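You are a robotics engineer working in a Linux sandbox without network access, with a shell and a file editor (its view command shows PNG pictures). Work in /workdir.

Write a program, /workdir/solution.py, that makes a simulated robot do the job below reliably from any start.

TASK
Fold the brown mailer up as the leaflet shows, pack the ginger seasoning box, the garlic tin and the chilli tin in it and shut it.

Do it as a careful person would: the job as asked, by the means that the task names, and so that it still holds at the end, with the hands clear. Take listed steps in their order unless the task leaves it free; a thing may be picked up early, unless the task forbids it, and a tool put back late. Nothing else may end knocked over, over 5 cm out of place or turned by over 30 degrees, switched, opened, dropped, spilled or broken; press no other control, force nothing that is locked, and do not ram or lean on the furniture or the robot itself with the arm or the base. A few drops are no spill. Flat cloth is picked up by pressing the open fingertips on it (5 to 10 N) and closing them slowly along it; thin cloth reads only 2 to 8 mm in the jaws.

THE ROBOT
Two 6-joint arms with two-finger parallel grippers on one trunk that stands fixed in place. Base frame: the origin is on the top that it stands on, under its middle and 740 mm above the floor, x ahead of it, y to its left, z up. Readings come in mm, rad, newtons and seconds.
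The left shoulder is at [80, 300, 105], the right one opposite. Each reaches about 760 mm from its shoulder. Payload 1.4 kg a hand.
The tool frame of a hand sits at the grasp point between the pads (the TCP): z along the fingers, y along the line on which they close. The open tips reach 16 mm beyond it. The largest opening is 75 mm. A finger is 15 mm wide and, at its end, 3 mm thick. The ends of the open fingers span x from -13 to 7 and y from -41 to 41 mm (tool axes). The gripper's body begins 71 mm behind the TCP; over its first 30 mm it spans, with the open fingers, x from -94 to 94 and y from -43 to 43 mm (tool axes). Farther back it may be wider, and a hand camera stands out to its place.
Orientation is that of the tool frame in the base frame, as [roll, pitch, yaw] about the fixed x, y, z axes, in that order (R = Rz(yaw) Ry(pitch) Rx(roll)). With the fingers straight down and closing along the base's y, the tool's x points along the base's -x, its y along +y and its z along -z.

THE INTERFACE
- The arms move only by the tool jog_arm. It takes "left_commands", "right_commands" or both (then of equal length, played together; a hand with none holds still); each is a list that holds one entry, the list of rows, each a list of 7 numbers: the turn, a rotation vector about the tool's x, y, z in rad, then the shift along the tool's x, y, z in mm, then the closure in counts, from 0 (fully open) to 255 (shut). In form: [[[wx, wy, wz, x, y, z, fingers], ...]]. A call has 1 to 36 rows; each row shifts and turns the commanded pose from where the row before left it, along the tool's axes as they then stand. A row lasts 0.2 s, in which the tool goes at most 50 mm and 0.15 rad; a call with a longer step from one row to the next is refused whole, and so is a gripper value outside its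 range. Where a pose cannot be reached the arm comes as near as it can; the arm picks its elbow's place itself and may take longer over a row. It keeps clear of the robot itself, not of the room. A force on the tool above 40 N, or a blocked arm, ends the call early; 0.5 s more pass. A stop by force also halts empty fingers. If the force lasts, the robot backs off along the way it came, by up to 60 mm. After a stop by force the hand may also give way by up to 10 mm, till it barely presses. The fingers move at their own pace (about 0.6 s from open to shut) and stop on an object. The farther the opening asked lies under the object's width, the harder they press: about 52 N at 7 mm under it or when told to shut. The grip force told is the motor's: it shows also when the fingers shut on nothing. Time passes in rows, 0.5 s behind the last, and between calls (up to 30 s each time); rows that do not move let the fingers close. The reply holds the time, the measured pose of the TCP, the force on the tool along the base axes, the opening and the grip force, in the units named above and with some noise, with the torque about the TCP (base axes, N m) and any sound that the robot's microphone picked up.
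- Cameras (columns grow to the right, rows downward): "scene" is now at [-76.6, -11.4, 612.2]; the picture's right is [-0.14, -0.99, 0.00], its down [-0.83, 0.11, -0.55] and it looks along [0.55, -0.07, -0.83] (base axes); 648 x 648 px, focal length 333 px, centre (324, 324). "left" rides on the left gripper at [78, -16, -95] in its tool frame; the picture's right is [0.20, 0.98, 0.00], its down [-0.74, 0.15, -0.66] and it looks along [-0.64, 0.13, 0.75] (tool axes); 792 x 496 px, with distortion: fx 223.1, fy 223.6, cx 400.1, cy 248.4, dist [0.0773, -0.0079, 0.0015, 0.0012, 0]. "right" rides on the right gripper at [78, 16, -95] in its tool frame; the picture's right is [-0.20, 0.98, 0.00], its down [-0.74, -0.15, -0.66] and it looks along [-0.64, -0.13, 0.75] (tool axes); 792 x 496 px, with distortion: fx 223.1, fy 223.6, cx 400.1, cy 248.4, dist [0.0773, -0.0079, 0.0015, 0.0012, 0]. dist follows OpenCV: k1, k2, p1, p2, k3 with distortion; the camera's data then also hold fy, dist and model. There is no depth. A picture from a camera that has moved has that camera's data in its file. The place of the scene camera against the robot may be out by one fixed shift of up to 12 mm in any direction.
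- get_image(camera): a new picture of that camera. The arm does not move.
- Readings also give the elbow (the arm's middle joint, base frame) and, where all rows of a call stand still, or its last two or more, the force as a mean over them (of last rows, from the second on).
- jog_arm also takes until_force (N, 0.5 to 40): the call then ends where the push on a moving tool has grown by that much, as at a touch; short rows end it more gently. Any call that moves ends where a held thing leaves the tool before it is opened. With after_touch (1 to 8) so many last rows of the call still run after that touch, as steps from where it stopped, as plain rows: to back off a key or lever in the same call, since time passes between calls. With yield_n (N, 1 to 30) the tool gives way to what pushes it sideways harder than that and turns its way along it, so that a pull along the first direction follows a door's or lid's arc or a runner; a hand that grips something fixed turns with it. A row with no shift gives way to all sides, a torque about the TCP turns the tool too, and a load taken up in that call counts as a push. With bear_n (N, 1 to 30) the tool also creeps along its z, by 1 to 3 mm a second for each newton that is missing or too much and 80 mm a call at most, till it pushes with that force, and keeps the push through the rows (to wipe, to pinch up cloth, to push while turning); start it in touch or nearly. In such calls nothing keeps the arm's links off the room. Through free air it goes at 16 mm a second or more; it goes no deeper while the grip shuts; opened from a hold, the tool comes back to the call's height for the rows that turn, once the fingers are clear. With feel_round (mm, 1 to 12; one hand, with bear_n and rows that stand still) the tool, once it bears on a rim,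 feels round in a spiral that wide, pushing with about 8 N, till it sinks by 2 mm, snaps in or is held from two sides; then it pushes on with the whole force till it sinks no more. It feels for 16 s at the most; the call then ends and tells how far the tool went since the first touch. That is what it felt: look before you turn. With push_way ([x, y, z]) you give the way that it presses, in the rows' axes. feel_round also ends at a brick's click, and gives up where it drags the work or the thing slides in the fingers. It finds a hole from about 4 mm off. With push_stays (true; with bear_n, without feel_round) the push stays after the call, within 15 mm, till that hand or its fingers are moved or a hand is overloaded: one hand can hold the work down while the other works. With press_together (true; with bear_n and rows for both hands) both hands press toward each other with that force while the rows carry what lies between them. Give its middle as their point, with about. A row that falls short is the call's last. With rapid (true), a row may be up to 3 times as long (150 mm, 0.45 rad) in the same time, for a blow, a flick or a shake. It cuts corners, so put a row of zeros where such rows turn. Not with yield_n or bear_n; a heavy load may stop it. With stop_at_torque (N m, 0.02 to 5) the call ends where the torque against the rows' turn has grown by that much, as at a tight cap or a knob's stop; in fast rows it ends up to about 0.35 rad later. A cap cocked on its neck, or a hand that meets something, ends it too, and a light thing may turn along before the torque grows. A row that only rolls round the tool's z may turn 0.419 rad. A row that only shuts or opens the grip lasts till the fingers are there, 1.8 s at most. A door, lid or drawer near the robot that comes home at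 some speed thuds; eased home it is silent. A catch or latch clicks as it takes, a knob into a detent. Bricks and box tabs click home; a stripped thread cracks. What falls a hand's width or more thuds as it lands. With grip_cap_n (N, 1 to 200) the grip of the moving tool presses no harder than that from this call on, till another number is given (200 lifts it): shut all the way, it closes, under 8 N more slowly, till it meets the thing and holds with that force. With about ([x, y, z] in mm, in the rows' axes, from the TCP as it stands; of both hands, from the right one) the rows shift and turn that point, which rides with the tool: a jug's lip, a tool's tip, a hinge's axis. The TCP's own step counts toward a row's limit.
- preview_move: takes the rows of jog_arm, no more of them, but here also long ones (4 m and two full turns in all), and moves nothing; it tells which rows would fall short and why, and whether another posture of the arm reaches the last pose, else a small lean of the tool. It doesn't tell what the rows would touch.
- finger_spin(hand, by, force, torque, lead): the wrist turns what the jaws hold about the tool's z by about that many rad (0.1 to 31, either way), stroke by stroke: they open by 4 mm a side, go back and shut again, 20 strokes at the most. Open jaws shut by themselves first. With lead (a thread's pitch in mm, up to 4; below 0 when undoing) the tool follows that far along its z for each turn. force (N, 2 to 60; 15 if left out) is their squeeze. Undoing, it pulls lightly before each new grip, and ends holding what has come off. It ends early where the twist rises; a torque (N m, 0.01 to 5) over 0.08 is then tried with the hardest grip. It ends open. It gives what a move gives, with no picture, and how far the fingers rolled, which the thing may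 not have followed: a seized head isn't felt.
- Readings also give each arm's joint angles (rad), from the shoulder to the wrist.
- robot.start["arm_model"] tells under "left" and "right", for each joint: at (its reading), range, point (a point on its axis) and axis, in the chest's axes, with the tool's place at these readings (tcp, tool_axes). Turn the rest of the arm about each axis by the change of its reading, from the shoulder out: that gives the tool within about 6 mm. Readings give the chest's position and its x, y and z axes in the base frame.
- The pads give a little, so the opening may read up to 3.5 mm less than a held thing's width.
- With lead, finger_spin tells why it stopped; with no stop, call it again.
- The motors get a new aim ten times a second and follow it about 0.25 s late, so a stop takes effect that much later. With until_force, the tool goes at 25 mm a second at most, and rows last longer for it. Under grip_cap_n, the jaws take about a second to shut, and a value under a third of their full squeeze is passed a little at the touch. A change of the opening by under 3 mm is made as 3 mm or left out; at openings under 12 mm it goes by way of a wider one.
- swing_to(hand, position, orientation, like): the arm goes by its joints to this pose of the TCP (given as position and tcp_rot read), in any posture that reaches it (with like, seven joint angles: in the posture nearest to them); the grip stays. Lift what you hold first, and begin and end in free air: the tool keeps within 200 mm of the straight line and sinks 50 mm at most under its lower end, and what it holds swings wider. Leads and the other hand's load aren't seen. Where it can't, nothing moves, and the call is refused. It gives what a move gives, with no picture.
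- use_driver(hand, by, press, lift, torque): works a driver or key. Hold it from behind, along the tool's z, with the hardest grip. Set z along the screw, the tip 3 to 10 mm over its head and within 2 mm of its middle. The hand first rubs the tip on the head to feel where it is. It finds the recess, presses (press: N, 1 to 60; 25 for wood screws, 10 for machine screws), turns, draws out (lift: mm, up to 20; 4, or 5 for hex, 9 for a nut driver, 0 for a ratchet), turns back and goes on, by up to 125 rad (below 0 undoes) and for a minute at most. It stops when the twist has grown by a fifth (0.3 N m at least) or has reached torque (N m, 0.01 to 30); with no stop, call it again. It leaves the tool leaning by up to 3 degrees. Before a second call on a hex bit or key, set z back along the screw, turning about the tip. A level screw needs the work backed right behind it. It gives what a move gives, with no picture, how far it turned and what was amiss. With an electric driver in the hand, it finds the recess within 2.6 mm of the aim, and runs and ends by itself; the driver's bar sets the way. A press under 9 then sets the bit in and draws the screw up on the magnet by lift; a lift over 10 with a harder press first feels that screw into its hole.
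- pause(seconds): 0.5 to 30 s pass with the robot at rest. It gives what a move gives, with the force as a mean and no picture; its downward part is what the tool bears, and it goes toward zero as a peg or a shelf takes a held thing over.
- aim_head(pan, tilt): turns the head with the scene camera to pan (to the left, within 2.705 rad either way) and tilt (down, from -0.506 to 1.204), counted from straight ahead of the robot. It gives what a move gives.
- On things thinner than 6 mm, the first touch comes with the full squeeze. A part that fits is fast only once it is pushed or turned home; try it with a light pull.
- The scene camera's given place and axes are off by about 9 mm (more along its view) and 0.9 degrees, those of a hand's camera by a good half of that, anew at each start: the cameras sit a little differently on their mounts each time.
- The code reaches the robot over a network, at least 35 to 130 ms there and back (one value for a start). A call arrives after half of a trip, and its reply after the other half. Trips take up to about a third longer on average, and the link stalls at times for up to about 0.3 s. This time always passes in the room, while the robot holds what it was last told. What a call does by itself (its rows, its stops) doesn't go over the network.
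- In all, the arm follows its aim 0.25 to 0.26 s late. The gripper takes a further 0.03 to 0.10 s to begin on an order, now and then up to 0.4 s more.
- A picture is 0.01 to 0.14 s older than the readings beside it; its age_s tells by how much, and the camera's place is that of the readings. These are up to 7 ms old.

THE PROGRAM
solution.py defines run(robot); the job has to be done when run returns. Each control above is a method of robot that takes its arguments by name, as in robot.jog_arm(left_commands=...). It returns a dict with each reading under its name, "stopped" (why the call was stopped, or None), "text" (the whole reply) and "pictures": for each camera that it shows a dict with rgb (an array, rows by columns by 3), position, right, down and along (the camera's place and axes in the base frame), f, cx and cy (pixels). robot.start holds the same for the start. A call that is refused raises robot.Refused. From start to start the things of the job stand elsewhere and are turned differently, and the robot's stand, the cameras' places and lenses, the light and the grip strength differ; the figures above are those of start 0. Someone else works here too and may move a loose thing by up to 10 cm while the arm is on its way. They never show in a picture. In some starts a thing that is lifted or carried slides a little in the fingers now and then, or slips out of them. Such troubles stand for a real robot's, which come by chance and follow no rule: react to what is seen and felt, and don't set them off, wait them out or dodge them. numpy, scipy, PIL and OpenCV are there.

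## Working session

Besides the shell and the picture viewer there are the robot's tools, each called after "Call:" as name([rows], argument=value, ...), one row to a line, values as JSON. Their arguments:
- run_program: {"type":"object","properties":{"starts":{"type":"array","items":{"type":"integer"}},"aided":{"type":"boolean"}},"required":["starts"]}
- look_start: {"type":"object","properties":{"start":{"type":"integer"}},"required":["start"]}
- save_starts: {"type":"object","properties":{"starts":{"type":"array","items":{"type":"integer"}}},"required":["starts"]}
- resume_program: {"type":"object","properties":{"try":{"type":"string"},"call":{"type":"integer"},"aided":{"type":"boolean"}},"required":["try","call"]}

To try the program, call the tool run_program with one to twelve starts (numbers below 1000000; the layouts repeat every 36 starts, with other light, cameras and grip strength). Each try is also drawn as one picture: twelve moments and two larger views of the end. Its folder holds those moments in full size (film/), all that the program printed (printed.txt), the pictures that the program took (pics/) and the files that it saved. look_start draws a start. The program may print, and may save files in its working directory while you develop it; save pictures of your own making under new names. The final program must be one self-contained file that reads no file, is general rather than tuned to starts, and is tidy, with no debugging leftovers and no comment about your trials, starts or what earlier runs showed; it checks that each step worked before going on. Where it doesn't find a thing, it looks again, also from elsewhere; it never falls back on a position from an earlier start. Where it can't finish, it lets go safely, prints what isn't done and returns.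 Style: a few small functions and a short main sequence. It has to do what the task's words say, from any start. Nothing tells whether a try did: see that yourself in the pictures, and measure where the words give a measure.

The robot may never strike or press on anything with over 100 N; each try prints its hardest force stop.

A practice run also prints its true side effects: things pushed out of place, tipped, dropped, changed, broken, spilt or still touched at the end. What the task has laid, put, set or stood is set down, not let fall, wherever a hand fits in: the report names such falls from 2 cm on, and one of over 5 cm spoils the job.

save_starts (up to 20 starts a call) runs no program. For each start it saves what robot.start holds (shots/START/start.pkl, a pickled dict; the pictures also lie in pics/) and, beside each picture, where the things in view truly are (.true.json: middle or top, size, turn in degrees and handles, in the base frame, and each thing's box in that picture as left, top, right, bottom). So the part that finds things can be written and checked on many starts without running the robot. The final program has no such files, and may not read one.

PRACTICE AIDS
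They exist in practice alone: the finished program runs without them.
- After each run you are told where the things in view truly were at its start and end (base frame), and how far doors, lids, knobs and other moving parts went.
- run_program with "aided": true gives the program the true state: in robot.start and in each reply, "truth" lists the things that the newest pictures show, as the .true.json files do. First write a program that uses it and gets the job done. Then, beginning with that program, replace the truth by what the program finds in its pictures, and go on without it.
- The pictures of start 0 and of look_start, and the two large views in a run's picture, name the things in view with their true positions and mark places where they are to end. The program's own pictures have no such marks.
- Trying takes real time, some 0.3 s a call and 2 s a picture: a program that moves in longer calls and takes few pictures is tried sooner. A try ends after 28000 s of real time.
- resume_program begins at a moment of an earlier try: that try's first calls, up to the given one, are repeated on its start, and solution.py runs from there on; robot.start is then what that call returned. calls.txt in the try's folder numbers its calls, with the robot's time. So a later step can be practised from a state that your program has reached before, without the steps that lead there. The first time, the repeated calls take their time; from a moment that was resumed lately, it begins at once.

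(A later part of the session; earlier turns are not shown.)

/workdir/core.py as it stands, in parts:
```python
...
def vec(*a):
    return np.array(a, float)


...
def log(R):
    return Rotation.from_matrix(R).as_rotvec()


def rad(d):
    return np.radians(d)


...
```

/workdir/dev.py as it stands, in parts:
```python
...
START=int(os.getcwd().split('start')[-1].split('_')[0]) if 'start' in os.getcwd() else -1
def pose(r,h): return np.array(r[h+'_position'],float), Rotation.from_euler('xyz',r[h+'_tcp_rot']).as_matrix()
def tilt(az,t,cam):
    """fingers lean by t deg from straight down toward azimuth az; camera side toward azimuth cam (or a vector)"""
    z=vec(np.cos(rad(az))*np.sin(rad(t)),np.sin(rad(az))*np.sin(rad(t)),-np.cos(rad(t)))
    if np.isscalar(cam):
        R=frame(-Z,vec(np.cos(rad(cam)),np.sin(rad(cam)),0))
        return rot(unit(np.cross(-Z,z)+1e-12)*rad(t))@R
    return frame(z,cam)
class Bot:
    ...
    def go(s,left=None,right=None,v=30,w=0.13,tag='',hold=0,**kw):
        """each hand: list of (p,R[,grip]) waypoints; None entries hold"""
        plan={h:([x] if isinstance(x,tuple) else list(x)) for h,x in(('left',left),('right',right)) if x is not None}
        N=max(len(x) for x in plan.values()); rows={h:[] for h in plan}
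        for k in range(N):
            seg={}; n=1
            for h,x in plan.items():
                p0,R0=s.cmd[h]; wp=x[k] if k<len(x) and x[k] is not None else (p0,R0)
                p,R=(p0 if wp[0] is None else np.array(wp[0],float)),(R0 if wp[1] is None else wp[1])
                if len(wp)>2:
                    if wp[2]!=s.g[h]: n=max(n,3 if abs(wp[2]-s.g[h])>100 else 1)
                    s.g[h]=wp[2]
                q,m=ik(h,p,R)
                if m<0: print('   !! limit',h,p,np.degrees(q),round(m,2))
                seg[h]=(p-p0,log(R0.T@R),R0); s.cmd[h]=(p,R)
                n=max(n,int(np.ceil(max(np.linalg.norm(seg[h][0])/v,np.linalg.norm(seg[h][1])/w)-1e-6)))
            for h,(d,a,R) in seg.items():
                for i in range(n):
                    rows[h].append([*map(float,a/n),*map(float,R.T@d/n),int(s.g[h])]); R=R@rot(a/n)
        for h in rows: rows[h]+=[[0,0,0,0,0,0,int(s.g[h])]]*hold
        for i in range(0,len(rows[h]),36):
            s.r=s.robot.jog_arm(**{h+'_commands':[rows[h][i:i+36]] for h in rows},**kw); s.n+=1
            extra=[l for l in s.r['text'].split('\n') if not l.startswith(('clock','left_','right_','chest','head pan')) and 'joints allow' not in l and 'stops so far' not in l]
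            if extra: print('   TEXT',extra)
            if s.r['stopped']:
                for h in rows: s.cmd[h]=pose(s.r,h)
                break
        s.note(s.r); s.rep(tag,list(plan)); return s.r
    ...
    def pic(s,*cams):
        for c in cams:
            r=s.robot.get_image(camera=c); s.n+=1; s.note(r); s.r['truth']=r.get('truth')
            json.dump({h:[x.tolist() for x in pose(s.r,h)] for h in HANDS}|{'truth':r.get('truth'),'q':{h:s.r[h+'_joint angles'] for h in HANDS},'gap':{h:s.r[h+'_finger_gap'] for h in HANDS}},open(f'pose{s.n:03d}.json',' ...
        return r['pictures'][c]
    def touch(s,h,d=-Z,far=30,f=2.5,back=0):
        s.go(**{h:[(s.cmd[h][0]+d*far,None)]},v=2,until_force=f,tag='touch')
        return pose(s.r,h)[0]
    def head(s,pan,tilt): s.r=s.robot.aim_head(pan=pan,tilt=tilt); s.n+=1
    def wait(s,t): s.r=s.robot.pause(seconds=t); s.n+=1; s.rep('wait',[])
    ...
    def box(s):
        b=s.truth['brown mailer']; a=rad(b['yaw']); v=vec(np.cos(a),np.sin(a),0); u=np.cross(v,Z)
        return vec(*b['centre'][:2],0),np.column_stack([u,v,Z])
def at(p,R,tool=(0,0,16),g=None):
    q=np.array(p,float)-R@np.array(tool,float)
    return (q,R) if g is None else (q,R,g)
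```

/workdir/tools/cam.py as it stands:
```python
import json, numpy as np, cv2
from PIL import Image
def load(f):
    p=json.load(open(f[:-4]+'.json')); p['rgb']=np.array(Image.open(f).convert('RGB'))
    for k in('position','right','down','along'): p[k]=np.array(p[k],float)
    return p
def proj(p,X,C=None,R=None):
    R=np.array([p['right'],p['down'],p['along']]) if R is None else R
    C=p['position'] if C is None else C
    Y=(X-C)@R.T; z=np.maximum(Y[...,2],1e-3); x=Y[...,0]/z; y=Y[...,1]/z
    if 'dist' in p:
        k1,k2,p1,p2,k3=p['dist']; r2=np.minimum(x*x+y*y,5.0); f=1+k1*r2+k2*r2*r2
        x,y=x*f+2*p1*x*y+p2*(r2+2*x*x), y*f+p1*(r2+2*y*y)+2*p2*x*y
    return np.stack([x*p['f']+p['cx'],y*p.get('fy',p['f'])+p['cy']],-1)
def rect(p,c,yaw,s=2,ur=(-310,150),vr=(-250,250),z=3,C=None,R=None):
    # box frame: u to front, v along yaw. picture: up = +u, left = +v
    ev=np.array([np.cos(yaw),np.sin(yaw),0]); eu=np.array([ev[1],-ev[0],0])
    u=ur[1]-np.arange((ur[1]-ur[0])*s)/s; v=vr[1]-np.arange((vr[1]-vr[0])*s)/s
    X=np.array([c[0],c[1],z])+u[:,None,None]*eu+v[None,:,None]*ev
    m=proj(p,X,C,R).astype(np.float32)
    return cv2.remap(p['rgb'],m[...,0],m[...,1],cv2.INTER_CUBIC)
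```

Call:
run_program(starts=[21,57,93], aided=true)

```text
start 21: the program ran to its end; ended at 40 s after 29 calls; force stops 0; side effects: none; picture: runs/008_start21/film.png
truly, at the start (base frame, mm): brown mailer middle [212.0, 38.0, 2.0], turned 127.0 degrees; ginger seasoning box middle [291.0, 302.0, 17.0], turned 28.0 degrees; brown mailer inside top [209.0, 35.0, 3.0], turned 127.0 degrees; garlic tin middle [249.0, 382.0, 17.0], turned 28.0 degrees; chilli tin middle [207.0, 462.0, 17.0], turned 28.0 degrees; white prep board middle [249.0, 382.0, 4.0], turned 28.0 degrees; brown mailer left inner wall middle [332.0, -122.0, 2.0], turned to 0.0 degrees (shut 90.0, open 0.0); brown mailer right front ear middle [209.0, 186.0, 2.0], turned to -0.0 degrees (shut 90.0, open 0.0); brown mailer left wall top middle [311.0, -94.0, 2.0], turned to 0.0 degrees (shut 90.0, open 0.0); brown mailer front wall middle [282.0, 90.0, 2.0], turned to 0.0 degrees (shut 90.0, open 0.0); brown mailer left outer wall middle [290.0, -66.0, 2.0], turned to -0.0 degrees (shut 90.0, open 0.0); brown mailer left back ear middle [215.0, -110.0, 2.0], turned to 0.0 degrees (shut 90.0, open 0.0); brown mailer left front ear middle [354.0, -6.0, 2.0], turned to -0.0 degrees (shut 90.0, open 0.0); brown mailer left lid wing middle [139.0, -156.0, 2.0], turned to 0.0 degrees (shut 90.0, open 0.0); brown mailer right outer wall middle [134.0, 141.0, 2.0], turned to -0.0 degrees (shut 90.0, open 0.0); brown mailer right wall top middle [113.0, 169.0, 2.0], turned to 0.0 degrees (shut 90.0, open 0.0)
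truly, at the end (base frame, mm): brown mailer middle [197.0, 30.0, 2.0], turned 132.0 degrees; ginger seasoning box middle [291.0, 302.0, 17.0], turned 28.0 degrees; brown mailer inside top [194.0, 28.0, 3.0], turned 132.0 degrees; garlic tin middle [249.0, 382.0, 17.0], turned 28.0 degrees; chilli tin middle [207.0, 462.0, 17.0], turned 28.0 degrees; brown mailer right front ear middle [181.0, 177.0, 2.0], turned to 0.0 degrees (shut 90.0, open 0.0); brown mailer front wall middle [262.0, 89.0, 2.0], turned to 0.0 degrees (shut 90.0, open 0.0); brown mailer back wall middle [132.0, -29.0, 2.0], turned to -0.0 degrees (shut 90.0, open 0.0); brown mailer left outer wall middle [285.0, -66.0, 2.0], turned to 0.0 degrees (shut 90.0, open 0.0); brown mailer right outer wall middle [110.0, 127.0, 2.0], turned to 0.0 degrees (shut 90.0, open 0.0); brown mailer left back ear middle [214.0, -117.0, 2.0], turned to 0.0 degrees (shut 90.0, open 0.0); brown mailer left front ear middle [342.0, 0.0, 2.0], turned to 0.0 degrees (shut 90.0, open 0.0); brown mailer right wall top middle [86.0, 152.0, 2.0], turned to 0.0 degrees (shut 90.0, open 0.0); brown mailer left wall top middle [308.0, -92.0, 2.0], turned to -0.0 degrees (shut 90.0, open 0.0); brown mailer right back ear middle [52.0, 61.0, 2.0], turned to 0.0 degrees (shut 90.0, open 0.0); brown mailer right inner wall middle [63.0, 178.0, 2.0], turned to 0.0 degrees (shut 90.0, open 0.0)
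truly, parts that move: brown mailer left inner wall turns from 90 (shut) to 0 (open) degrees: 0 at the start, 0 to 0 on the way, -0 at the end; brown mailer right front ear turns from 90 (shut) to 0 (open) degrees: -0 at the start, -0 to -0 on the way, 0 at the end; brown mailer left wall top turns from 90 (shut) to 0 (open) degrees: 0 at the start, 0 to 0 on the way, -0 at the end; brown mailer front wall turns from 90 (shut) to 0 (open) degrees: 0 at the start, -0.2 to 7.5 on the way, 0 at the end; brown mailer left outer wall turns from 90 (shut) to 0 (open) degrees: -0 at the start, -0 to 0.1 on the way, 0 at the end; brown mailer left back ear turns from 90 (shut) to 0 (open) degrees: 0 at the start, 0 to 0 on the way, 0 at the end; brown mailer left front ear turns from 90 (shut) to 0 (open) degrees: -0 at the start, -0 to -0 on the way, 0 at the end; brown mailer left lid wing turns from 90 (shut) to 0 (open) degrees: 0 at the start, 0 to 0 on the way, 0 at the end
  25.6] e[ 8.2  6.7 -2.8] 3d F[ 3.  3. -2.] g75 | box [215.0, 45.0, 2.0] 128.0 t0 FW=2
#11 17s  L[247.7 132.4  28.6] e[ 7.6  6.6 -2.8] 3d F[ 4.  4. -3.] g75 | box [214.0, 45.0, 2.0] 128.0 t0 FW=4
#12 18s  L[241.6 125.7  34.5] e[ 1.5 -0.1 -1.9] 1d F[ 1.  0. -2.] g75 | box [214.0, 45.0, 2.0] 128.0 t0 
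#13 19s  L[241.7 125.5  43. ] e[ 1.6 -0.3 -1.4] 1d F[ 1. -0. -2.] g75 | box [214.0, 45.0, 2.0] 128.0 t0 
TEST 10 28 0.5
#14 20s  L[255.8 141.9  35.8] e[-1.  -0.8  3.5] 1d F[ 0. -0.  1.] g75 | box [214.0, 45.0, 2.0] 128.0 t0 
   TEXT ["stopped in row 7 (left hand): the force on the tool changed by as much as was asked; the commanded pose now lies on the row's line, as far along as the tool got"]
#15 22s touch L[256.1 142.3  24.3] e[0. 0. 0.] 0d F[ 0. -0.  3.] g75 | box [214.0, 45.0, 2.0] 128.0 t0 
#16 25s  L[238.7 131.2  23.1] e[10.3 10.7 -1.7] 4d F[ 5.  4. -1.] g75 | box [210.0, 42.0, 2.0] 130.0 t0 FW=1
#17 25s  L[236.5 130.7  24.3] e[ 8.1 10.2 -2.5] 4d F[ 2.  3. -3.] g75 | box [208.0, 40.0, 2.0] 131.0 t0 FW=2
#18 26s  L[235.2 129.9  25.6] e[ 6.8  9.4 -3.2] 3d F[ 2.  3. -2.] g75 | box [207.0, 39.0, 2.0] 131.0 t0 FW=2
#19 27s  L[234.9 129.6  28.5] e[ 6.5  9.1 -3.3] 3d F[ 1.  2. -2.] g75 | box [207.0, 39.0, 2.0] 131.0 t0 FW=4
#20 28s  L[234.8 129.5  33.5] e[ 6.4  9.  -3.3] 3d F[ 2.  4. -3.] g75 | box [207.0, 39.0, 2.0] 131.0 t1 FW=8
#21 30s  L[231.5 123.2  41.8] e[ 3.1  2.7 -3. ] 1d F[ 2.  2. -4.] g75 | box [207.0, 39.0, 2.0] 131.0 t0 
TEST 5 28 0
#22 31s  L[237.6 138.5  30.9] e[-4.5 -0.6  1.7] 1d F[-0.  0.  0.] g75 | box [207.0, 39.0, 2.0] 131.0 t0 
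   TEXT ["stopped in row 7 (left hand): the force on the tool changed by as much as was asked; the commanded pose now lies on the row's line, as far along as the tool got"]
#23 32s touch L[240.8 136.8  21.9] e[0. 0. 0.] 0d F[-3.  1.  1.] g75 | box [207.0, 39.0, 2.0] 131.0 t0 
#24 35s  L[220.8 122.4  21.7] e[ 5.9  7.  -0.2] 2d F[4. 3. 1.] g74 | box [197.0, 30.0, 2.0] 132.0 t0 
#25 36s  L[220.9 122.8  22.8] e[ 6.   7.4 -1.1] 2d F[ 4.  2. -4.] g75 | box [197.0, 30.0, 2.0] 132.0 t0 
#26 36s  L[220.6 123.6  23.6] e[ 5.7  8.2 -2.3] 3d F[ 3.  3. -6.] g75 | box [197.0, 30.0, 2.0] 132.0 t0 
#27 37s  L[220.3 125.1  25.6] e[ 5.4  9.7 -3.3] 3d F[ 3.  2. -6.] g74 | box [197.0, 30.0, 2.0] 132.0 t0 
#28 38s  L[221.4 128.1  30.7] e[ 6.5 12.7 -3.2] 4d F[ 4.  4. -8.] g74 | box [197.0, 30.0, 2.0] 132.0 t0 
#29 40s  L[222.1 131.4  37. ] e[ 7.2 16.  -4.9] 6d F[  5.   3. -12.] g74 | box [197.0, 30.0, 2.0] 132.0 t0 
real 78.03707194328308

start 57: the program ran to its end; ended at 40 s after 29 calls; force stops 0; side effects: kit box is still touched; picture: runs/008_start57/film.png
truly, at the start (base frame, mm): brown mailer middle [212.0, 38.0, 2.0], turned 127.0 degrees; ginger seasoning box middle [291.0, 302.0, 17.0], turned 28.0 degrees; brown mailer inside top [209.0, 35.0, 3.0], turned 127.0 degrees; garlic tin middle [249.0, 382.0, 17.0], turned 28.0 degrees; chilli tin middle [207.0, 462.0, 17.0], turned 28.0 degrees; white prep board middle [249.0, 382.0, 4.0], turned 28.0 degrees; brown mailer left inner wall middle [332.0, -122.0, 2.0], turned to 0.0 degrees (shut 90.0, open 0.0); brown mailer right front ear middle [209.0, 186.0, 2.0], turned to -0.0 degrees (shut 90.0, open 0.0); brown mailer left wall top middle [311.0, -94.0, 2.0], turned to 0.0 degrees (shut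 90.0, open 0.0); brown mailer front wall middle [282.0, 90.0, 2.0], turned to 0.0 degrees (shut 90.0, open 0.0); brown mailer left outer wall middle [290.0, -66.0, 2.0], turned to -0.0 degrees (shut 90.0, open 0.0); brown mailer left back ear middle [215.0, -110.0, 2.0], turned to 0.0 degrees (shut 90.0, open 0.0); brown mailer left front ear middle [354.0, -6.0, 2.0], turned to -0.0 degrees (shut 90.0, open 0.0); brown mailer left lid wing middle [139.0, -156.0, 2.0], turned to 0.0 degrees (shut 90.0, open 0.0); brown mailer right outer wall middle [134.0, 141.0, 2.0], turned to -0.0 degrees (shut 90.0, open 0.0); brown mailer right wall top middle [113.0, 169.0, 2.0], turned to 0.0 degrees (shut 90.0, open 0.0)
truly, at the end (base frame, mm): brown mailer middle [210.0, 43.0, 2.0], turned 130.0 degrees; ginger seasoning box middle [291.0, 302.0, 17.0], turned 28.0 degrees; brown mailer inside top [207.0, 40.0, 3.0], turned 130.0 degrees; garlic tin middle [249.0, 382.0, 17.0], turned 28.0 degrees; chilli tin middle [207.0, 462.0, 17.0], turned 28.0 degrees; brown mailer back wall middle [142.0, -14.0, 2.0], turned to 0.0 degrees (shut 90.0, open 0.0); brown mailer front wall middle [276.0, 100.0, 2.0], turned to -0.0 degrees (shut 90.0, open 0.0); brown mailer right front ear middle [198.0, 190.0, 2.0], turned to 0.0 degrees (shut 90.0, open 0.0); brown mailer left outer wall middle [294.0, -56.0, 2.0], turned to 0.0 degrees (shut 90.0, open 0.0); brown mailer left back ear middle [221.0, -105.0, 2.0], turned to 0.0 degrees (shut 90.0, open 0.0); brown mailer right outer wall middle [125.0, 142.0, 2.0], turned to 0.0 degrees (shut 90.0, open 0.0); brown mailer left wall top middle [316.0, -83.0, 2.0], turned to -0.0 degrees (shut 90.0, open 0.0); brown mailer left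 front ear middle [353.0, 8.0, 2.0], turned to 0.0 degrees (shut 90.0, open 0.0); brown mailer lid middle [77.0, -70.0, 2.0], turned to -0.0 degrees (shut 90.0, open 0.0); brown mailer right wall top middle [103.0, 169.0, 2.0], turned to -0.0 degrees (shut 90.0, open 0.0); brown mailer right back ear middle [66.0, 78.0, 2.0], turned to 0.1 degrees (shut 90.0, open 0.0)
truly, parts that move: brown mailer left inner wall turns from 90 (shut) to 0 (open) degrees: 0 at the start, 0 to 0 on the way, -0 at the end; brown mailer right front ear turns from 90 (shut) to 0 (open) degrees: -0 at the start, -0 to -0 on the way, 0 at the end; brown mailer left wall top turns from 90 (shut) to 0 (open) degrees: 0 at the start, 0 to 0 on the way, -0 at the end; brown mailer front wall turns from 90 (shut) to 0 (open) degrees: 0 at the start, 0 to 0 on the way, -0 at the end; brown mailer left outer wall turns from 90 (shut) to 0 (open) degrees: -0 at the start, -0 to 0.1 on the way, 0 at the end; brown mailer left back ear turns from 90 (shut) to 0 (open) degrees: 0 at the start, 0 to 0 on the way, 0 at the end; brown mailer left front ear turns from 90 (shut) to 0 (open) degrees: -0 at the start, -0 to -0 on the way, 0 at the end; brown mailer left lid wing turns from 90 (shut) to 0 (open) degrees: 0 at the start, 0 to 0 on the way, 0 at the end
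 2.0] 127.0 t0 
#10 16s  L[258.  138.1  32.4] e[ 6.6  3.6 -5. ] 3d F[ 3.  2. -1.] g75 | box [217.0, 47.0, 2.0] 127.0 t0 
#11 17s  L[256.9 135.6  36. ] e[ 5.5  1.1 -4.4] 2d F[ 0. -0. -1.] g75 | box [217.0, 47.0, 2.0] 127.0 t0 
#12 18s  L[253.6 134.   42. ] e[ 2.2 -0.5 -3.4] 1d F[ 0. -1. -1.] g75 | box [217.0, 47.0, 2.0] 127.0 t0 
#13 19s  L[254.3 134.6  50.8] e[ 2.9  0.1 -2.6] 1d F[-0.  1. -1.] g75 | box [217.0, 47.0, 2.0] 127.0 t0 
TEST 25 22 1
#14 20s  L[265.3 146.8  43.6] e[-2.1 -0.8  3.3] 1d F[-1.  0.  1.] g75 | box [217.0, 47.0, 2.0] 127.0 t0 
   TEXT ["stopped in row 7 (left hand): the force on the tool changed by as much as was asked; the commanded pose now lies on the row's line, as far along as the tool got"]
#15 22s touch L[267.2 145.9  32.7] e[0. 0. 0.] 0d F[-2.  1.  0.] g75 | box [217.0, 47.0, 2.0] 127.0 t0 
#16 24s  L[251.  138.1  31.3] e[ 7.6  8.6 -2.4] 3d F[5. 2. 6.] g75 | box [214.0, 46.0, 2.0] 129.0 t0 
#17 25s  L[250.4 137.2  31.7] e[ 7.   7.7 -4. ] 3d F[3. 1. 0.] g75 | box [213.0, 45.0, 2.0] 129.0 t0 
#18 26s  L[250.2 135.4  32.8] e[ 6.8  5.9 -4.9] 3d F[ 2.  2. -2.] g75 | box [211.0, 44.0, 2.0] 130.0 t0 
#19 27s  L[246.3 132.   37.4] e[ 2.9  2.5 -3.3] 1d F[ 0.  1. -2.] g75 | box [210.0, 44.0, 2.0] 130.0 t0 
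#20 28s  L[246.5 130.7  42.8] e[ 3.1  1.2 -2.9] 1d F[ 1.  1. -1.] g75 | box [210.0, 44.0, 2.0] 130.0 t0 
#21 30s  L[246.1 131.   50.9] e[ 2.7  1.5 -2.8] 1d F[ 0.  0. -1.] g75 | box [210.0, 44.0, 2.0] 130.0 t0 
TEST 35 15 1
#22 31s  L[258.5 154.6  47.2] e[-0.2  3.   2.6] 1d F[-0.  0.  0.] g75 | box [210.0, 44.0, 2.0] 130.0 t0 
   TEXT ["stopped in row 7 (left hand): the force on the tool changed by as much as was asked; the commanded pose now lies on the row's line, as far along as the tool got"]
#23 33s touch L[259.9 153.9  36.4] e[0. 0. 0.] 0d F[ 2. -0.  3.] g75 | box [210.0, 44.0, 2.0] 130.0 t0 
#24 34s  L[253.6 149.3  34.3] e[12.5 12.5 -3.1] 5d F[10.  6. 15.] g75 | box [210.0, 44.0, 2.0] 130.0 t0 
#25 35s  L[253.7 149.1  34.5] e[12.6 12.3 -4.9] 6d F[ 8.  7. 12.] g75 | box [210.0, 44.0, 2.0] 130.0 t0 
#26 36s  L[248.1 142.1  37.9] e[ 7.   5.3 -3.5] 3d F[2. 2. 3.] g75 | box [210.0, 44.0, 2.0] 130.0 t0 
#27 37s  L[243.6 137.1  41.8] e[ 2.5  0.3 -2.6] 1d F[ 0.  0. -1.] g75 | box [210.0, 43.0, 2.0] 130.0 t0 
#28 38s  L[242.  136.3  46.7] e[ 0.9 -0.5 -2.7] 1d F[ 1.  1. -0.] g75 | box [210.0, 43.0, 2.0] 130.0 t0 
#29 40s  L[242.6 136.4  54.7] e[ 1.5 -0.4 -2.7] 1d F[ 0.  0. -1.] g75 | box [210.0, 43.0, 2.0] 130.0 t0 
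real 79.48167419433594

start 93: the program ran to its end; ended at 28 s after 20 calls; force stops 0; side effects: kit box is still touched; picture: runs/008_start93/film.png
truly, at the start (base frame, mm): brown mailer middle [212.0, 38.0, 2.0], turned 127.0 degrees; ginger seasoning box middle [291.0, 302.0, 17.0], turned 28.0 degrees; brown mailer inside top [209.0, 35.0, 3.0], turned 127.0 degrees; garlic tin middle [249.0, 382.0, 17.0], turned 28.0 degrees; chilli tin middle [207.0, 462.0, 17.0], turned 28.0 degrees; white prep board middle [249.0, 382.0, 4.0], turned 28.0 degrees; brown mailer left inner wall middle [332.0, -122.0, 2.0], turned to 0.0 degrees (shut 90.0, open 0.0); brown mailer right front ear middle [209.0, 186.0, 2.0], turned to -0.0 degrees (shut 90.0, open 0.0); brown mailer left wall top middle [311.0, -94.0, 2.0], turned to 0.0 degrees (shut 90.0, open 0.0); brown mailer front wall middle [282.0, 90.0, 2.0], turned to 0.0 degrees (shut 90.0, open 0.0); brown mailer left outer wall middle [290.0, -66.0, 2.0], turned to -0.0 degrees (shut 90.0, open 0.0); brown mailer left back ear middle [215.0, -110.0, 2.0], turned to 0.0 degrees (shut 90.0, open 0.0); brown mailer left front ear middle [354.0, -6.0, 2.0], turned to -0.0 degrees (shut 90.0, open 0.0); brown mailer left lid wing middle [139.0, -156.0, 2.0], turned to 0.0 degrees (shut 90.0, open 0.0); brown mailer right outer wall middle [134.0, 141.0, 2.0], turned to -0.0 degrees (shut 90.0, open 0.0); brown mailer right wall top middle [113.0, 169.0, 2.0], turned to 0.0 degrees (shut 90.0, open 0.0)
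truly, at the end (base frame, mm): brown mailer middle [259.0, 46.0, 2.0], turned 121.0 degrees; ginger seasoning box middle [291.0, 302.0, 17.0], turned 28.0 degrees; brown mailer inside top [256.0, 44.0, 3.0], turned 121.0 degrees; garlic tin middle [249.0, 382.0, 17.0], turned 28.0 degrees; chilli tin middle [207.0, 462.0, 17.0], turned 28.0 degrees; brown mailer right front ear middle [272.0, 193.0, 2.0], turned to 0.0 degrees (shut 90.0, open 0.0); brown mailer left outer wall middle [326.0, -66.0, 2.0], turned to 0.0 degrees (shut 90.0, open 0.0); brown mailer right outer wall middle [193.0, 158.0, 2.0], turned to 0.0 degrees (shut 90.0, open 0.0); brown mailer front wall middle [335.0, 91.0, 2.0], turned to 0.1 degrees (shut 90.0, open 0.0); brown mailer back wall middle [183.0, 1.0, 2.0], turned to 0.0 degrees (shut 90.0, open 0.0); brown mailer right wall top middle [175.0, 188.0, 2.0], turned to 0.0 degrees (shut 90.0, open 0.0); brown mailer left back ear middle [246.0, -101.0, 2.0], turned to 0.0 degrees (shut 90.0, open 0.0); brown mailer left front ear middle [395.0, -13.0, 2.0], turned to 0.0 degrees (shut 90.0, open 0.0); brown mailer left wall top middle [344.0, -96.0, 2.0], turned to 0.0 degrees (shut 90.0, open 0.0); brown mailer right inner wall middle [157.0, 217.0, 2.0], turned to -0.0 degrees (shut 90.0, open 0.0); brown mailer left inner wall middle [361.0, -125.0, 2.0], turned to 0.0 degrees (shut 90.0, open 0.0)
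truly, parts that move: brown mailer left inner wall turns from 90 (shut) to 0 (open) degrees: 0 at the start, 0 to 0 on the way, 0 at the end; brown mailer right front ear turns from 90 (shut) to 0 (open) degrees: -0 at the start, -0 to -0 on the way, 0 at the end; brown mailer left wall top turns from 90 (shut) to 0 (open) degrees: 0 at the start, 0 to 0 on the way, 0 at the end; brown mailer front wall turns from 90 (shut) to 0 (open) degrees: 0 at the start, 0 to 0.1 on the way, 0.1 at the end; brown mailer left outer wall turns from 90 (shut) to 0 (open) degrees: -0 at the start, -0 to -0 on the way, 0 at the end; brown mailer left back ear turns from 90 (shut) to 0 (open) degrees: 0 at the start, 0 to 0 on the way, 0 at the end; brown mailer left front ear turns from 90 (shut) to 0 (open) degrees: -0 at the start, -0 to -0 on the way, 0 at the end; brown mailer left lid wing turns from 90 (shut) to 0 (open) degrees: 0 at the start, 0 to 0 on the way, 0 at the end
#3 5s  R[209.8  34.3  33.7] e[-2.2 -3.7  3.7] 1d F[-0.  0.  0.] g75 | box [212.0, 38.0, 2.0] 127.0 t0 
   TEXT ["stopped in row 7 (right hand): the force on the tool changed by as much as was asked; the commanded pose now lies on the row's line, as far along as the tool got"]
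#4 7s touch R[210.9  37.8  24.7] e[0. 0. 0.] 0d F[-1. -2.  0.] g75 | box [212.0, 38.0, 2.0] 127.0 t0 
#5 11s  R[314.5  28.6  21.7] e[-5.5 -1.4 -3. ] 2d F[-4. -2.  3.] g75 | box [256.0, 41.0, 2.0] 120.0 t0 
#7 12s  R[322.7  32.8  50.1] e[ 2.7  2.8 -9.9] 1d F[ 0.  1. -1.] g75 | box [256.0, 41.0, 2.0] 120.0 t0 
#8 15s  R[276.8  -8.1  22.5] e[-4.2 -5.8 -7.5] 2d F[-1.  0.  0.] g0 | box [256.0, 41.0, 2.0] 120.0 t0 
   TEXT ["stopped in row 4 (right hand): the force on the tool changed by as much as was asked; the commanded pose now lies on the row's line, as far along as the tool got"]
#9 16s touch R[280.9  -3.7  19.4] e[0. 0. 0.] 0d F[-2. -2. -1.] g0 | box [257.0, 42.0, 2.0] 120.0 t0 
#10 17s  R[282.6  -0.9  17.6] e[1.7 2.8 6.2] 1d F[-4. -5. 16.] g0 | box [259.0, 45.0, 2.0] 121.0 t0 
#11 20s  L[288.7 173.8  21.5] e[-12.3   7.4   8.9] 3d F[-3.  2. 29.] g74 | box [259.0, 46.0, 2.0] 121.0 t0 
#13 21s  L[286.5 170.8  19.4] e[-1.5 11.9  6.8] 4d F[-1.  4. 27.] g75 | box [259.0, 46.0, 2.0] 121.0 t0 
#14 22s  L[286.7 169.6  19.7] e[ 3.9 13.7  5.1] 4d F[ 0.  5. 26.] g75 | box [259.0, 46.0, 2.0] 121.0 t0 
#15 24s  L[287.4 168.8  21.8] e[ 6.3 13.9  3.2] 5d F[ 3.  4. 19.] g75 | box [259.0, 46.0, 2.0] 121.0 t0 
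#16 24s  L[287.7 168.5  22.6] e[ 8.4 14.6 -0. ] 5d F[ 2.  6. 10.] g75 | box [259.0, 46.0, 2.0] 121.0 t0 
#17 25s  L[287.3 159.3  25.5] e[ 9.7  6.4 -2.1] 3d F[ 2.  2. -2.] g75 | box [259.0, 46.0, 2.0] 121.0 t0 
#18 27s  L[277.2 153.6  32.7] e[ 2.2  2.2 -1.9] 1d F[-0.  0. -0.] g75 | box [259.0, 46.0, 2.0] 121.0 t0 
#19 28s  L[272.5 149.9  40.2] e[ 1.8  1.  -2.4] 1d F[ 0.  0. -2.] g75 | box [259.0, 46.0, 2.0] 121.0 t0 
real 58.79677748680115
```

```bash
cd /workdir
cat > tools/top.py <<'E'
import sys; sys.path.insert(0,'tools')
from cam import *
import pickle
from PIL import ImageDraw
ims=[]
for s in range(36):
    p=pickle.load(open(f'shots/{s}/start.pkl','rb'))['pictures']['scene']
    k=4; x=520-np.arange(180)*k; y=760-np.arange(330)*k
    Xw=np.stack(np.broadcast_arrays(x[:,None],y[None,:],0*x[:,None]),-1).astype(float)
    m=proj(p,Xw).astype(np.float32); im=Image.fromarray(cv2.remap(p['rgb'],m[...,0],m[...,1],cv2.INTER_LINEAR)); d=ImageDraw.Draw(im)
    for xx in (0,400): d.line([(0,(520-xx)/k),(330,(520-xx)/k)],fill=(0,255,255))
    for yy in (0,): d.line([((760-yy)/k,0),((760-yy)/k,180)],fill=(0,255,255))
    d.text((2,2),str(s),fill=(255,0,0),font_size=18); ims.append(np.array(im))
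Image.fromarray(np.vstack([np.hstack(ims[i:i+6]) for i in range(0,36,6)])).save('out/a.png')
E
python3 tools/top.py
```

```text
(no output)
```

View /workdir/out/a.png

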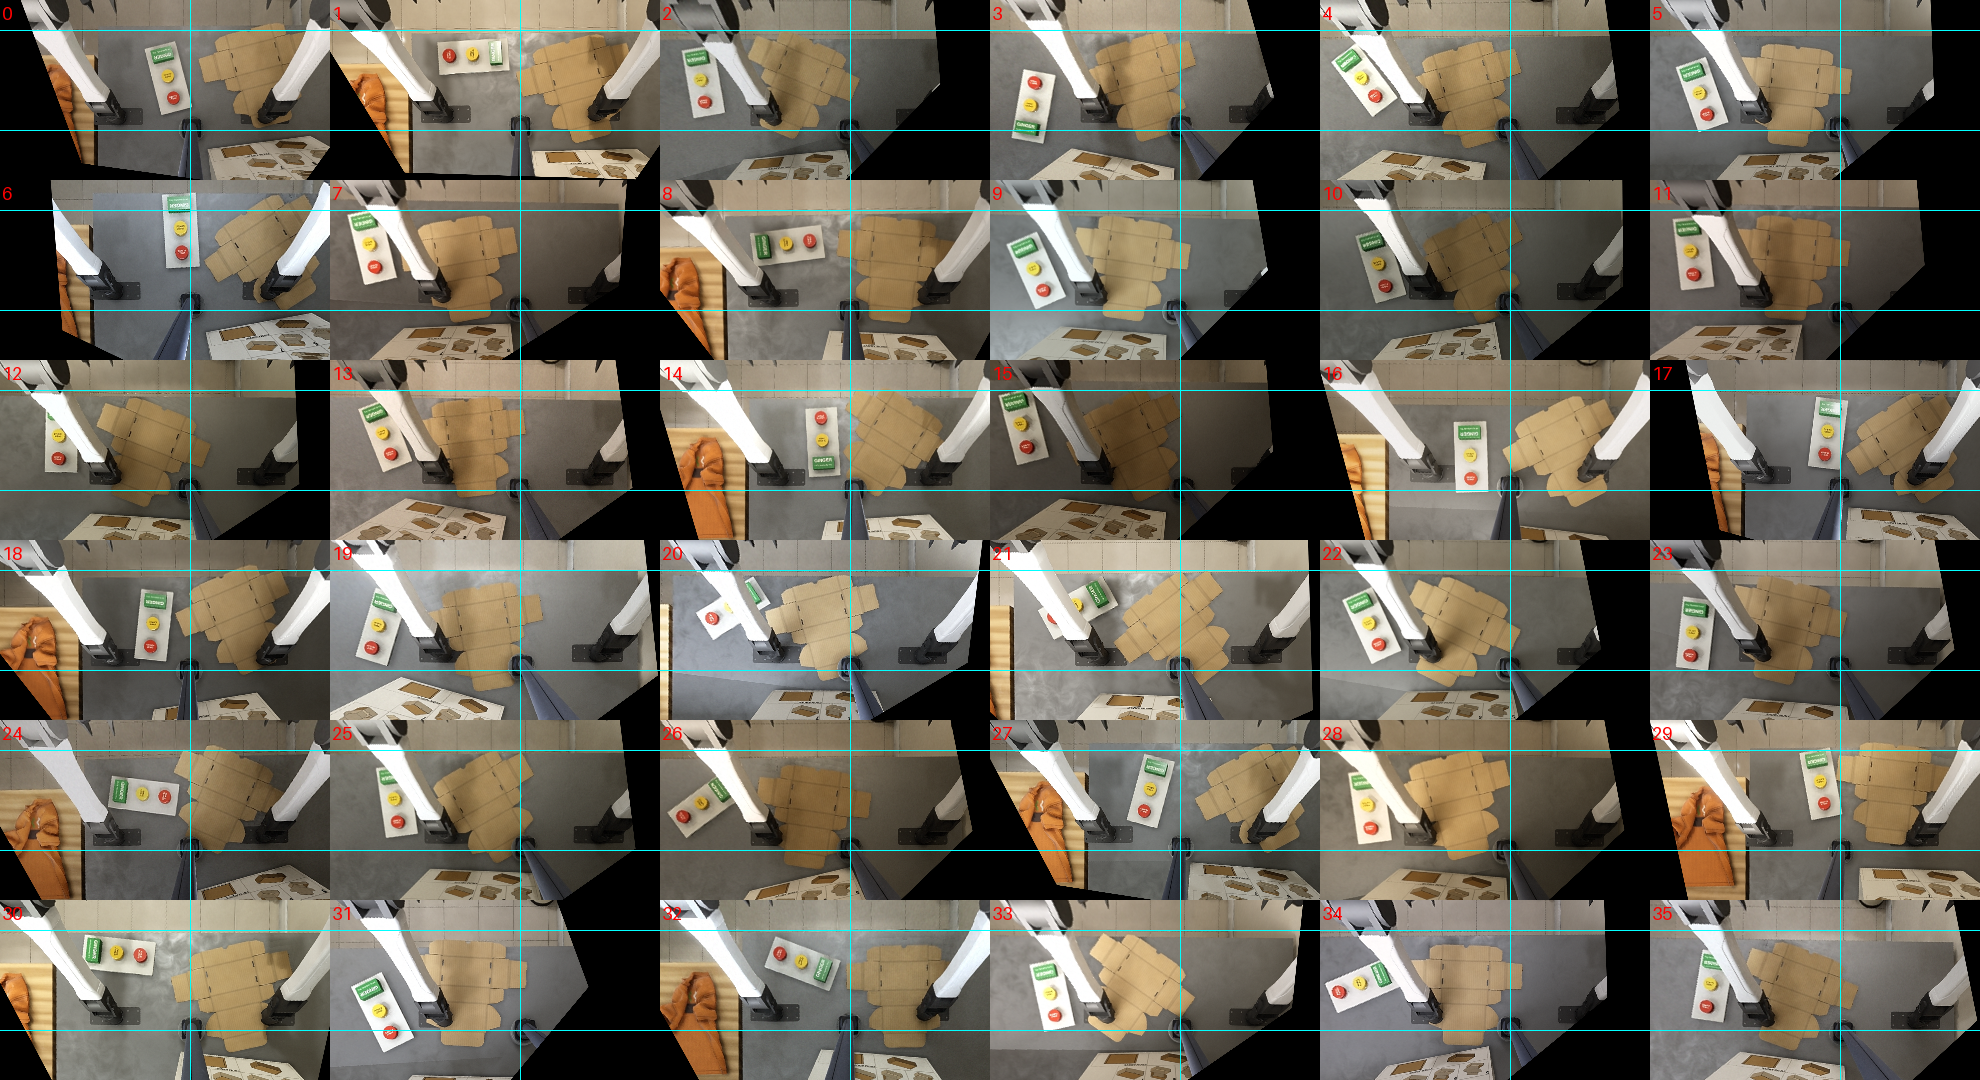

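```bash
cd /workdir
python3 - <<'E'
s=open('dev.py').read()
s=s.replace("if extra: print('   TEXT',extra)","extra=[l[:110] for l in extra if 'as much as was asked' not in l]\n            if extra: print('   TEXT',extra)")
s=s.replace("""o+=f" {h[0].upper()}{p} e{p-s.cmd[h][0]} {np.degrees(np.linalg.norm(log(R@s.cmd[h][1].T))):.0f}d F{np.array(s.r[h+'_wrist_force']).round()} g{s.r[h+'_finger_gap']:.0f}\"""","""o+=f" {h[0].upper()}{I(p)} e{I(p-s.cmd[h][0])} F{I(s.r[h+'_wrist_force'])} g{s.r[h+'_finger_gap']:.0f}\"""")
s=s.replace("""f"box {b['centre']} {b['yaw']} t{b['tilt']} \"""","""f"box{I(b['centre'])} {b['yaw']:.0f} t{b['tilt']} \"""")
s=s.replace("def pose(r,h)","def I(v): return '('+','.join(str(int(round(x))) for x in v)+')'\ndef pose(r,h)")
s=s.replace("""o=f"#{s.n} {s.r['clock']:.0f}s {tag}\"""","""o=f"#{s.n} {tag}\"""")
open('dev.py','w').write(s)
E
cat > solution.py <<'E'
import sys; sys.path.insert(0,'/workdir')
from dev import *
def crease(b,angles,dwell):
    b.head(0.4,1.1); b.pic('scene')
    c,B=b.box(); P=lambda u,v,z:c+B@vec(u,v,z); A=b.truth['brown mailer']['yaw']-90
    Rr=tilt(75,35,165)
    b.go(right=[(P(0,-65,100),Rr,255),(P(0,-65,30),Rr)])
    p=b.touch('right'); b.go(right=[(p-Z*6,Rr)])
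    c,B=b.box()
    Rl=tilt(A+180,12,A+90); s=np.sign(Rl[:,1]@B[:,0]); F=(0,s*37.5,16)
    T=lambda u,z:at(P(u,70,z),Rl,F)
    b.go(left=[T(135,50),T(135,-10)]); b.pic('left')
    arc=lambda a,r=53:T(56.5+r*np.cos(rad(a)),-10+r*np.sin(rad(a)))
    b.go(left=[arc(0)],v=4)
    b.go(left=[arc(10)],v=3)
    b.go(left=[arc(20)],v=3)
    b.go(left=[arc(30)],v=3)
    b.go(left=[arc(40)],v=3)
    for a in angles:
        z=35; u=56.5+z/np.tan(rad(a))+2
        b.go(left=[T(100,z),T(u,z)],v=8,hold=dwell,tag=f'push{a}')
        b.go(left=[T(125,z-10)],v=12,hold=2,tag='rel')
    b.pic('scene','left'); b.wait(5); b.wait(10)
def run(robot):
    b=Bot(robot)
    if START==23: crease(b,(70,90,110,125,140),0)
    if START==59: crease(b,(90,90,90,120,120),10)
E
```

```text
(no output)
```

Call:
run_program(starts=[23,59], aided=true)

```text
start 23: the program ran to its end; ended at 61 s after 26 calls; force stops 0; side effects: kit box is still touched; picture: runs/009_start23/film.png
truly, at the start (base frame, mm): brown mailer middle [229.0, 201.0, 2.0], turned 77.0 degrees; ginger seasoning box middle [222.0, 558.0, 17.0], turned 84.0 degrees; brown mailer inside top [225.0, 202.0, 3.0], turned 77.0 degrees; garlic tin middle [133.0, 567.0, 17.0], turned 84.0 degrees; chilli tin middle [43.0, 577.0, 17.0], turned 84.0 degrees; brown mailer right front ear middle [340.0, 298.0, 2.0], turned to -0.0 degrees (shut 90.0, open 0.0); brown mailer front wall middle [314.0, 181.0, 2.0], turned to -0.0 degrees (shut 90.0, open 0.0); brown mailer right outer wall middle [258.0, 327.0, 2.0], turned to -0.0 degrees (shut 90.0, open 0.0); brown mailer right wall top middle [266.0, 361.0, 2.0], turned to 0.0 degrees (shut 90.0, open 0.0); brown mailer right inner wall middle [273.0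, 395.0, 2.0], turned to 0.0 degrees (shut 90.0, open 0.0); brown mailer right back ear middle [171.0, 337.0, 2.0], turned to 0.0 degrees (shut 90.0, open 0.0); brown mailer left front ear middle [286.0, 64.0, 2.0], turned to -0.0 degrees (shut 90.0, open 0.0); brown mailer back wall middle [143.0, 220.0, 2.0], turned to -0.0 degrees (shut 90.0, open 0.0); brown mailer left outer wall middle [200.0, 74.0, 2.0], turned to -0.0 degrees (shut 90.0, open 0.0); brown mailer right lid wing middle [83.0, 347.0, 2.0], turned to 0.0 degrees (shut 90.0, open 0.0); brown mailer left wall top middle [192.0, 40.0, 2.0], turned to 0.0 degrees (shut 90.0, open 0.0)
truly, at the end (base frame, mm): brown mailer middle [227.0, 216.0, 2.0], turned 80.0 degrees; ginger seasoning box middle [222.0, 558.0, 17.0], turned 84.0 degrees; brown mailer inside top [223.0, 216.0, 3.0], turned 80.0 degrees; garlic tin middle [133.0, 567.0, 17.0], turned 84.0 degrees; chilli tin middle [43.0, 577.0, 17.0], turned 84.0 degrees; brown mailer left outer wall middle [204.0, 88.0, 2.0], turned to 0.0 degrees (shut 90.0, open 0.0); brown mailer left wall top middle [197.0, 54.0, 2.0], turned to -0.0 degrees (shut 90.0, open 0.0); brown mailer right front ear middle [333.0, 318.0, 2.0], turned to 0.0 degrees (shut 90.0, open 0.0); brown mailer front wall middle [313.0, 200.0, 2.0], turned to 0.1 degrees (shut 90.0, open 0.0); brown mailer left front ear middle [291.0, 82.0, 2.0], turned to 0.0 degrees (shut 90.0, open 0.0); brown mailer left back ear middle [120.0, 113.0, 2.0], turned to 0.0 degrees (shut 90.0, open 0.0); brown mailer left inner wall middle [191.0, 20.0, 2.0], turned to -0.0 degrees (shut 90.0, open 0.0); brown mailer right outer wall middle [250.0, 344.0, 2.0], turned to -0.0 degrees (shut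 90.0, open 0.0); brown mailer back wall middle [140.0, 231.0, 2.0], turned to 0.0 degrees (shut 90.0, open 0.0); brown mailer right wall top middle [256.0, 378.0, 2.0], turned to -0.0 degrees (shut 90.0, open 0.0); brown mailer right inner wall middle [262.0, 412.0, 2.0], turned to 0.0 degrees (shut 90.0, open 0.0)
truly, parts that move: brown mailer right front ear turns from 90 (shut) to 0 (open) degrees: -0 at the start, -0 to -0 on the way, 0 at the end; brown mailer front wall turns from 90 (shut) to 0 (open) degrees: -0 at the start, -0 to 0.1 on the way, 0.1 at the end; brown mailer right outer wall turns from 90 (shut) to 0 (open) degrees: -0 at the start, -0 to -0 on the way, -0 at the end; brown mailer right wall top turns from 90 (shut) to 0 (open) degrees: 0 at the start, 0 to 0 on the way, -0 at the end; brown mailer right inner wall turns from 90 (shut) to 0 (open) degrees: 0 at the start, 0 to 0 on the way, 0 at the end; brown mailer right back ear turns from 90 (shut) to 0 (open) degrees: 0 at the start, 0 to 0 on the way, 0 at the end; brown mailer left front ear turns from 90 (shut) to 0 (open) degrees: -0 at the start, -0 to -0 on the way, 0 at the end; brown mailer back wall turns from 90 (shut) to 0 (open) degrees: -0 at the start, -0 to -0 on the way, 0 at the end
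#3  R(209,136,35) e(-5,-1,5) F(-1,-8,15) g0 | box(230,209,2) 78 t0 
#4 touch R(210,140,37) e(0,0,0) F(0,-2,5) g0 | box(230,212,2) 78 t0 
#5  R(209,142,36) e(-2,2,5) F(0,-4,6) g0 | box(230,214,2) 78 t0 
#6  L(340,262,16) e(-5,0,3) F(0,0,0) g75 | box(230,214,2) 78 t0 
#8  L(327,266,13) e(8,-1,0) F(3,0,3) g75 | box(227,215,2) 80 t0 
#9  L(318,268,21) e(0,1,-2) F(0,0,-1) g75 | box(227,215,2) 80 t0 
#10  L(317,268,30) e(1,0,-2) F(0,0,-1) g75 | box(227,215,2) 80 t0 
#11  L(313,269,38) e(1,1,-2) F(0,0,-1) g75 | box(227,215,2) 80 t0 
#12  L(309,271,46) e(2,1,-1) F(2,-1,-1) g75 | box(227,215,2) 80 t0 
#13 push70 L(282,276,58) e(0,1,0) F(1,0,0) g75 | box(227,215,2) 80 t0 
#14 rel L(332,265,48) e(-2,1,0) F(-2,1,0) g75 | box(227,215,2) 80 t0 
#15 push90 L(271,278,58) e(2,1,-1) F(2,-1,0) g75 | box(227,215,2) 80 t0 
#16 rel L(331,265,47) e(-3,1,-1) F(-1,0,0) g75 | box(227,215,2) 80 t0 
#17 push110 L(260,281,58) e(3,1,0) F(1,0,0) g75 | box(227,215,2) 80 t0 
#18 rel L(333,264,50) e(-1,0,1) F(-2,1,0) g75 | box(227,215,2) 80 t0 
#19 push125 L(248,284,59) e(3,1,0) F(1,0,0) g75 | box(227,215,2) 80 t0 
#20 rel L(333,264,48) e(-1,0,-1) F(-1,0,0) g75 | box(227,215,2) 80 t0 
#21 push140 L(232,289,58) e(3,3,-1) F(2,-1,0) g75 | box(227,216,2) 80 t0 
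#22 rel L(335,265,48) e(1,1,-1) F(-2,0,0) g75 | box(227,216,2) 80 t0 
#25 wait | box(227,216,2) 80 t0 
#26 wait | box(227,216,2) 80 t0

start 59: the program ran to its end; ended at 69 s after 26 calls; force stops 0; side effects: kit box is still touched; picture: runs/009_start59/film.png
truly, at the start (base frame, mm): brown mailer middle [229.0, 201.0, 2.0], turned 77.0 degrees; ginger seasoning box middle [222.0, 558.0, 17.0], turned 84.0 degrees; brown mailer inside top [225.0, 202.0, 3.0], turned 77.0 degrees; garlic tin middle [133.0, 567.0, 17.0], turned 84.0 degrees; chilli tin middle [43.0, 577.0, 17.0], turned 84.0 degrees; brown mailer right front ear middle [340.0, 298.0, 2.0], turned to -0.0 degrees (shut 90.0, open 0.0); brown mailer front wall middle [314.0, 181.0, 2.0], turned to -0.0 degrees (shut 90.0, open 0.0); brown mailer right outer wall middle [258.0, 327.0, 2.0], turned to -0.0 degrees (shut 90.0, open 0.0); brown mailer right wall top middle [266.0, 361.0, 2.0], turned to 0.0 degrees (shut 90.0, open 0.0); brown mailer right inner wall middle [273.0, 395.0, 2.0], turned to 0.0 degrees (shut 90.0, open 0.0); brown mailer right back ear middle [171.0, 337.0, 2.0], turned to 0.0 degrees (shut 90.0, open 0.0); brown mailer left front ear middle [286.0, 64.0, 2.0], turned to -0.0 degrees (shut 90.0, open 0.0); brown mailer back wall middle [143.0, 220.0, 2.0], turned to -0.0 degrees (shut 90.0, open 0.0); brown mailer left outer wall middle [200.0, 74.0, 2.0], turned to -0.0 degrees (shut 90.0, open 0.0); brown mailer right lid wing middle [83.0, 347.0, 2.0], turned to 0.0 degrees (shut 90.0, open 0.0); brown mailer left wall top middle [192.0, 40.0, 2.0], turned to 0.0 degrees (shut 90.0, open 0.0)
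truly, at the end (base frame, mm): brown mailer middle [226.0, 214.0, 2.0], turned 80.0 degrees; ginger seasoning box middle [222.0, 558.0, 17.0], turned 84.0 degrees; brown mailer inside top [222.0, 214.0, 3.0], turned 80.0 degrees; garlic tin middle [133.0, 567.0, 17.0], turned 84.0 degrees; chilli tin middle [43.0, 577.0, 17.0], turned 84.0 degrees; brown mailer left outer wall middle [205.0, 85.0, 2.0], turned to 0.0 degrees (shut 90.0, open 0.0); brown mailer right front ear middle [331.0, 318.0, 2.0], turned to 0.0 degrees (shut 90.0, open 0.0); brown mailer left wall top middle [199.0, 51.0, 2.0], turned to -0.0 degrees (shut 90.0, open 0.0); brown mailer front wall middle [313.0, 199.0, 2.0], turned to 0.1 degrees (shut 90.0, open 0.0); brown mailer left front ear middle [292.0, 81.0, 2.0], turned to 0.0 degrees (shut 90.0, open 0.0); brown mailer left back ear middle [121.0, 110.0, 2.0], turned to 0.0 degrees (shut 90.0, open 0.0); brown mailer left inner wall middle [193.0, 17.0, 2.0], turned to -0.0 degrees (shut 90.0, open 0.0); brown mailer right outer wall middle [248.0, 342.0, 2.0], turned to -0.0 degrees (shut 90.0, open 0.0); brown mailer back wall middle [139.0, 228.0, 2.0], turned to 0.0 degrees (shut 90.0, open 0.0); brown mailer right wall top middle [253.0, 376.0, 2.0], turned to 0.0 degrees (shut 90.0, open 0.0); brown mailer right inner wall middle [259.0, 410.0, 2.0], turned to -0.0 degrees (shut 90.0, open 0.0)
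truly, parts that move: brown mailer right front ear turns from 90 (shut) to 0 (open) degrees: -0 at the start, -0 to -0 on the way, 0 at the end; brown mailer front wall turns from 90 (shut) to 0 (open) degrees: -0 at the start, -0 to 0.1 on the way, 0.1 at the end; brown mailer right outer wall turns from 90 (shut) to 0 (open) degrees: -0 at the start, -0 to -0 on the way, -0 at the end; brown mailer right wall top turns from 90 (shut) to 0 (open) degrees: 0 at the start, 0 to 0 on the way, 0 at the end; brown mailer right inner wall turns from 90 (shut) to 0 (open) degrees: 0 at the start, 0 to 0 on the way, -0 at the end; brown mailer right back ear turns from 90 (shut) to 0 (open) degrees: 0 at the start, 0 to 0 on the way, 0 at the end; brown mailer left front ear turns from 90 (shut) to 0 (open) degrees: -0 at the start, -0 to -0 on the way, 0 at the end; brown mailer back wall turns from 90 (shut) to 0 (open) degrees: -0 at the start, -0 to -0 on the way, 0 at the end
#3  R(208,139,35) e(-6,1,5) F(-1,-2,8) g0 | box(230,210,2) 78 t0 
#4 touch R(209,142,37) e(0,0,0) F(2,0,2) g0 | box(230,212,2) 78 t0 
#5  R(210,142,36) e(1,1,5) F(-1,-3,4) g0 | box(230,213,2) 78 t0 
#6  L(336,260,16) e(-8,-1,3) F(0,-1,0) g75 | box(230,213,2) 78 t0 
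#8  L(325,264,13) e(6,-2,0) F(3,-1,3) g75 | box(226,213,2) 80 t0 
#9  L(318,266,21) e(0,-1,-2) F(0,1,-1) g75 | box(226,213,2) 80 t0 
#10  L(316,267,30) e(0,0,-2) F(1,0,-2) g75 | box(226,213,2) 80 t0 
#11  L(312,268,37) e(0,0,-3) F(1,0,-1) g75 | box(226,213,2) 80 t0 
#12  L(308,268,46) e(0,-1,-1) F(0,0,-1) g75 | box(226,213,2) 80 t0 
#13 push90 L(270,278,59) e(0,1,0) F(2,0,0) g75 | box(226,213,2) 80 t0 
#14 rel L(332,262,48) e(-3,-1,0) F(-2,0,0) g75 | box(226,213,2) 80 t0 
#15 push90 L(271,277,58) e(2,0,-1) F(1,-1,0) g75 | box(226,213,2) 80 t0 
#16 rel L(332,262,49) e(-2,-1,1) F(-2,0,-1) g75 | box(226,213,2) 80 t0 
#17 push90 L(270,279,58) e(1,2,-1) F(1,0,0) g75 | box(226,213,2) 80 t0 
#18 rel L(333,263,47) e(-1,0,-1) F(-2,0,0) g75 | box(226,213,2) 80 t0 
#19 push120 L(252,282,57) e(2,1,-1) F(1,1,0) g75 | box(226,213,2) 80 t0 
#20 rel L(334,263,48) e(-1,0,-1) F(-3,1,0) g75 | box(226,213,2) 80 t0 
#21 push120 L(251,282,58) e(1,1,0) F(2,0,0) g75 | box(226,213,2) 80 t0 
#22 rel L(333,264,48) e(-1,1,-1) F(-2,0,0) g75 | box(226,213,2) 80 t0 
#25 wait | box(226,213,2) 80 t0 
#26 wait | box(226,214,2) 80 t0
```

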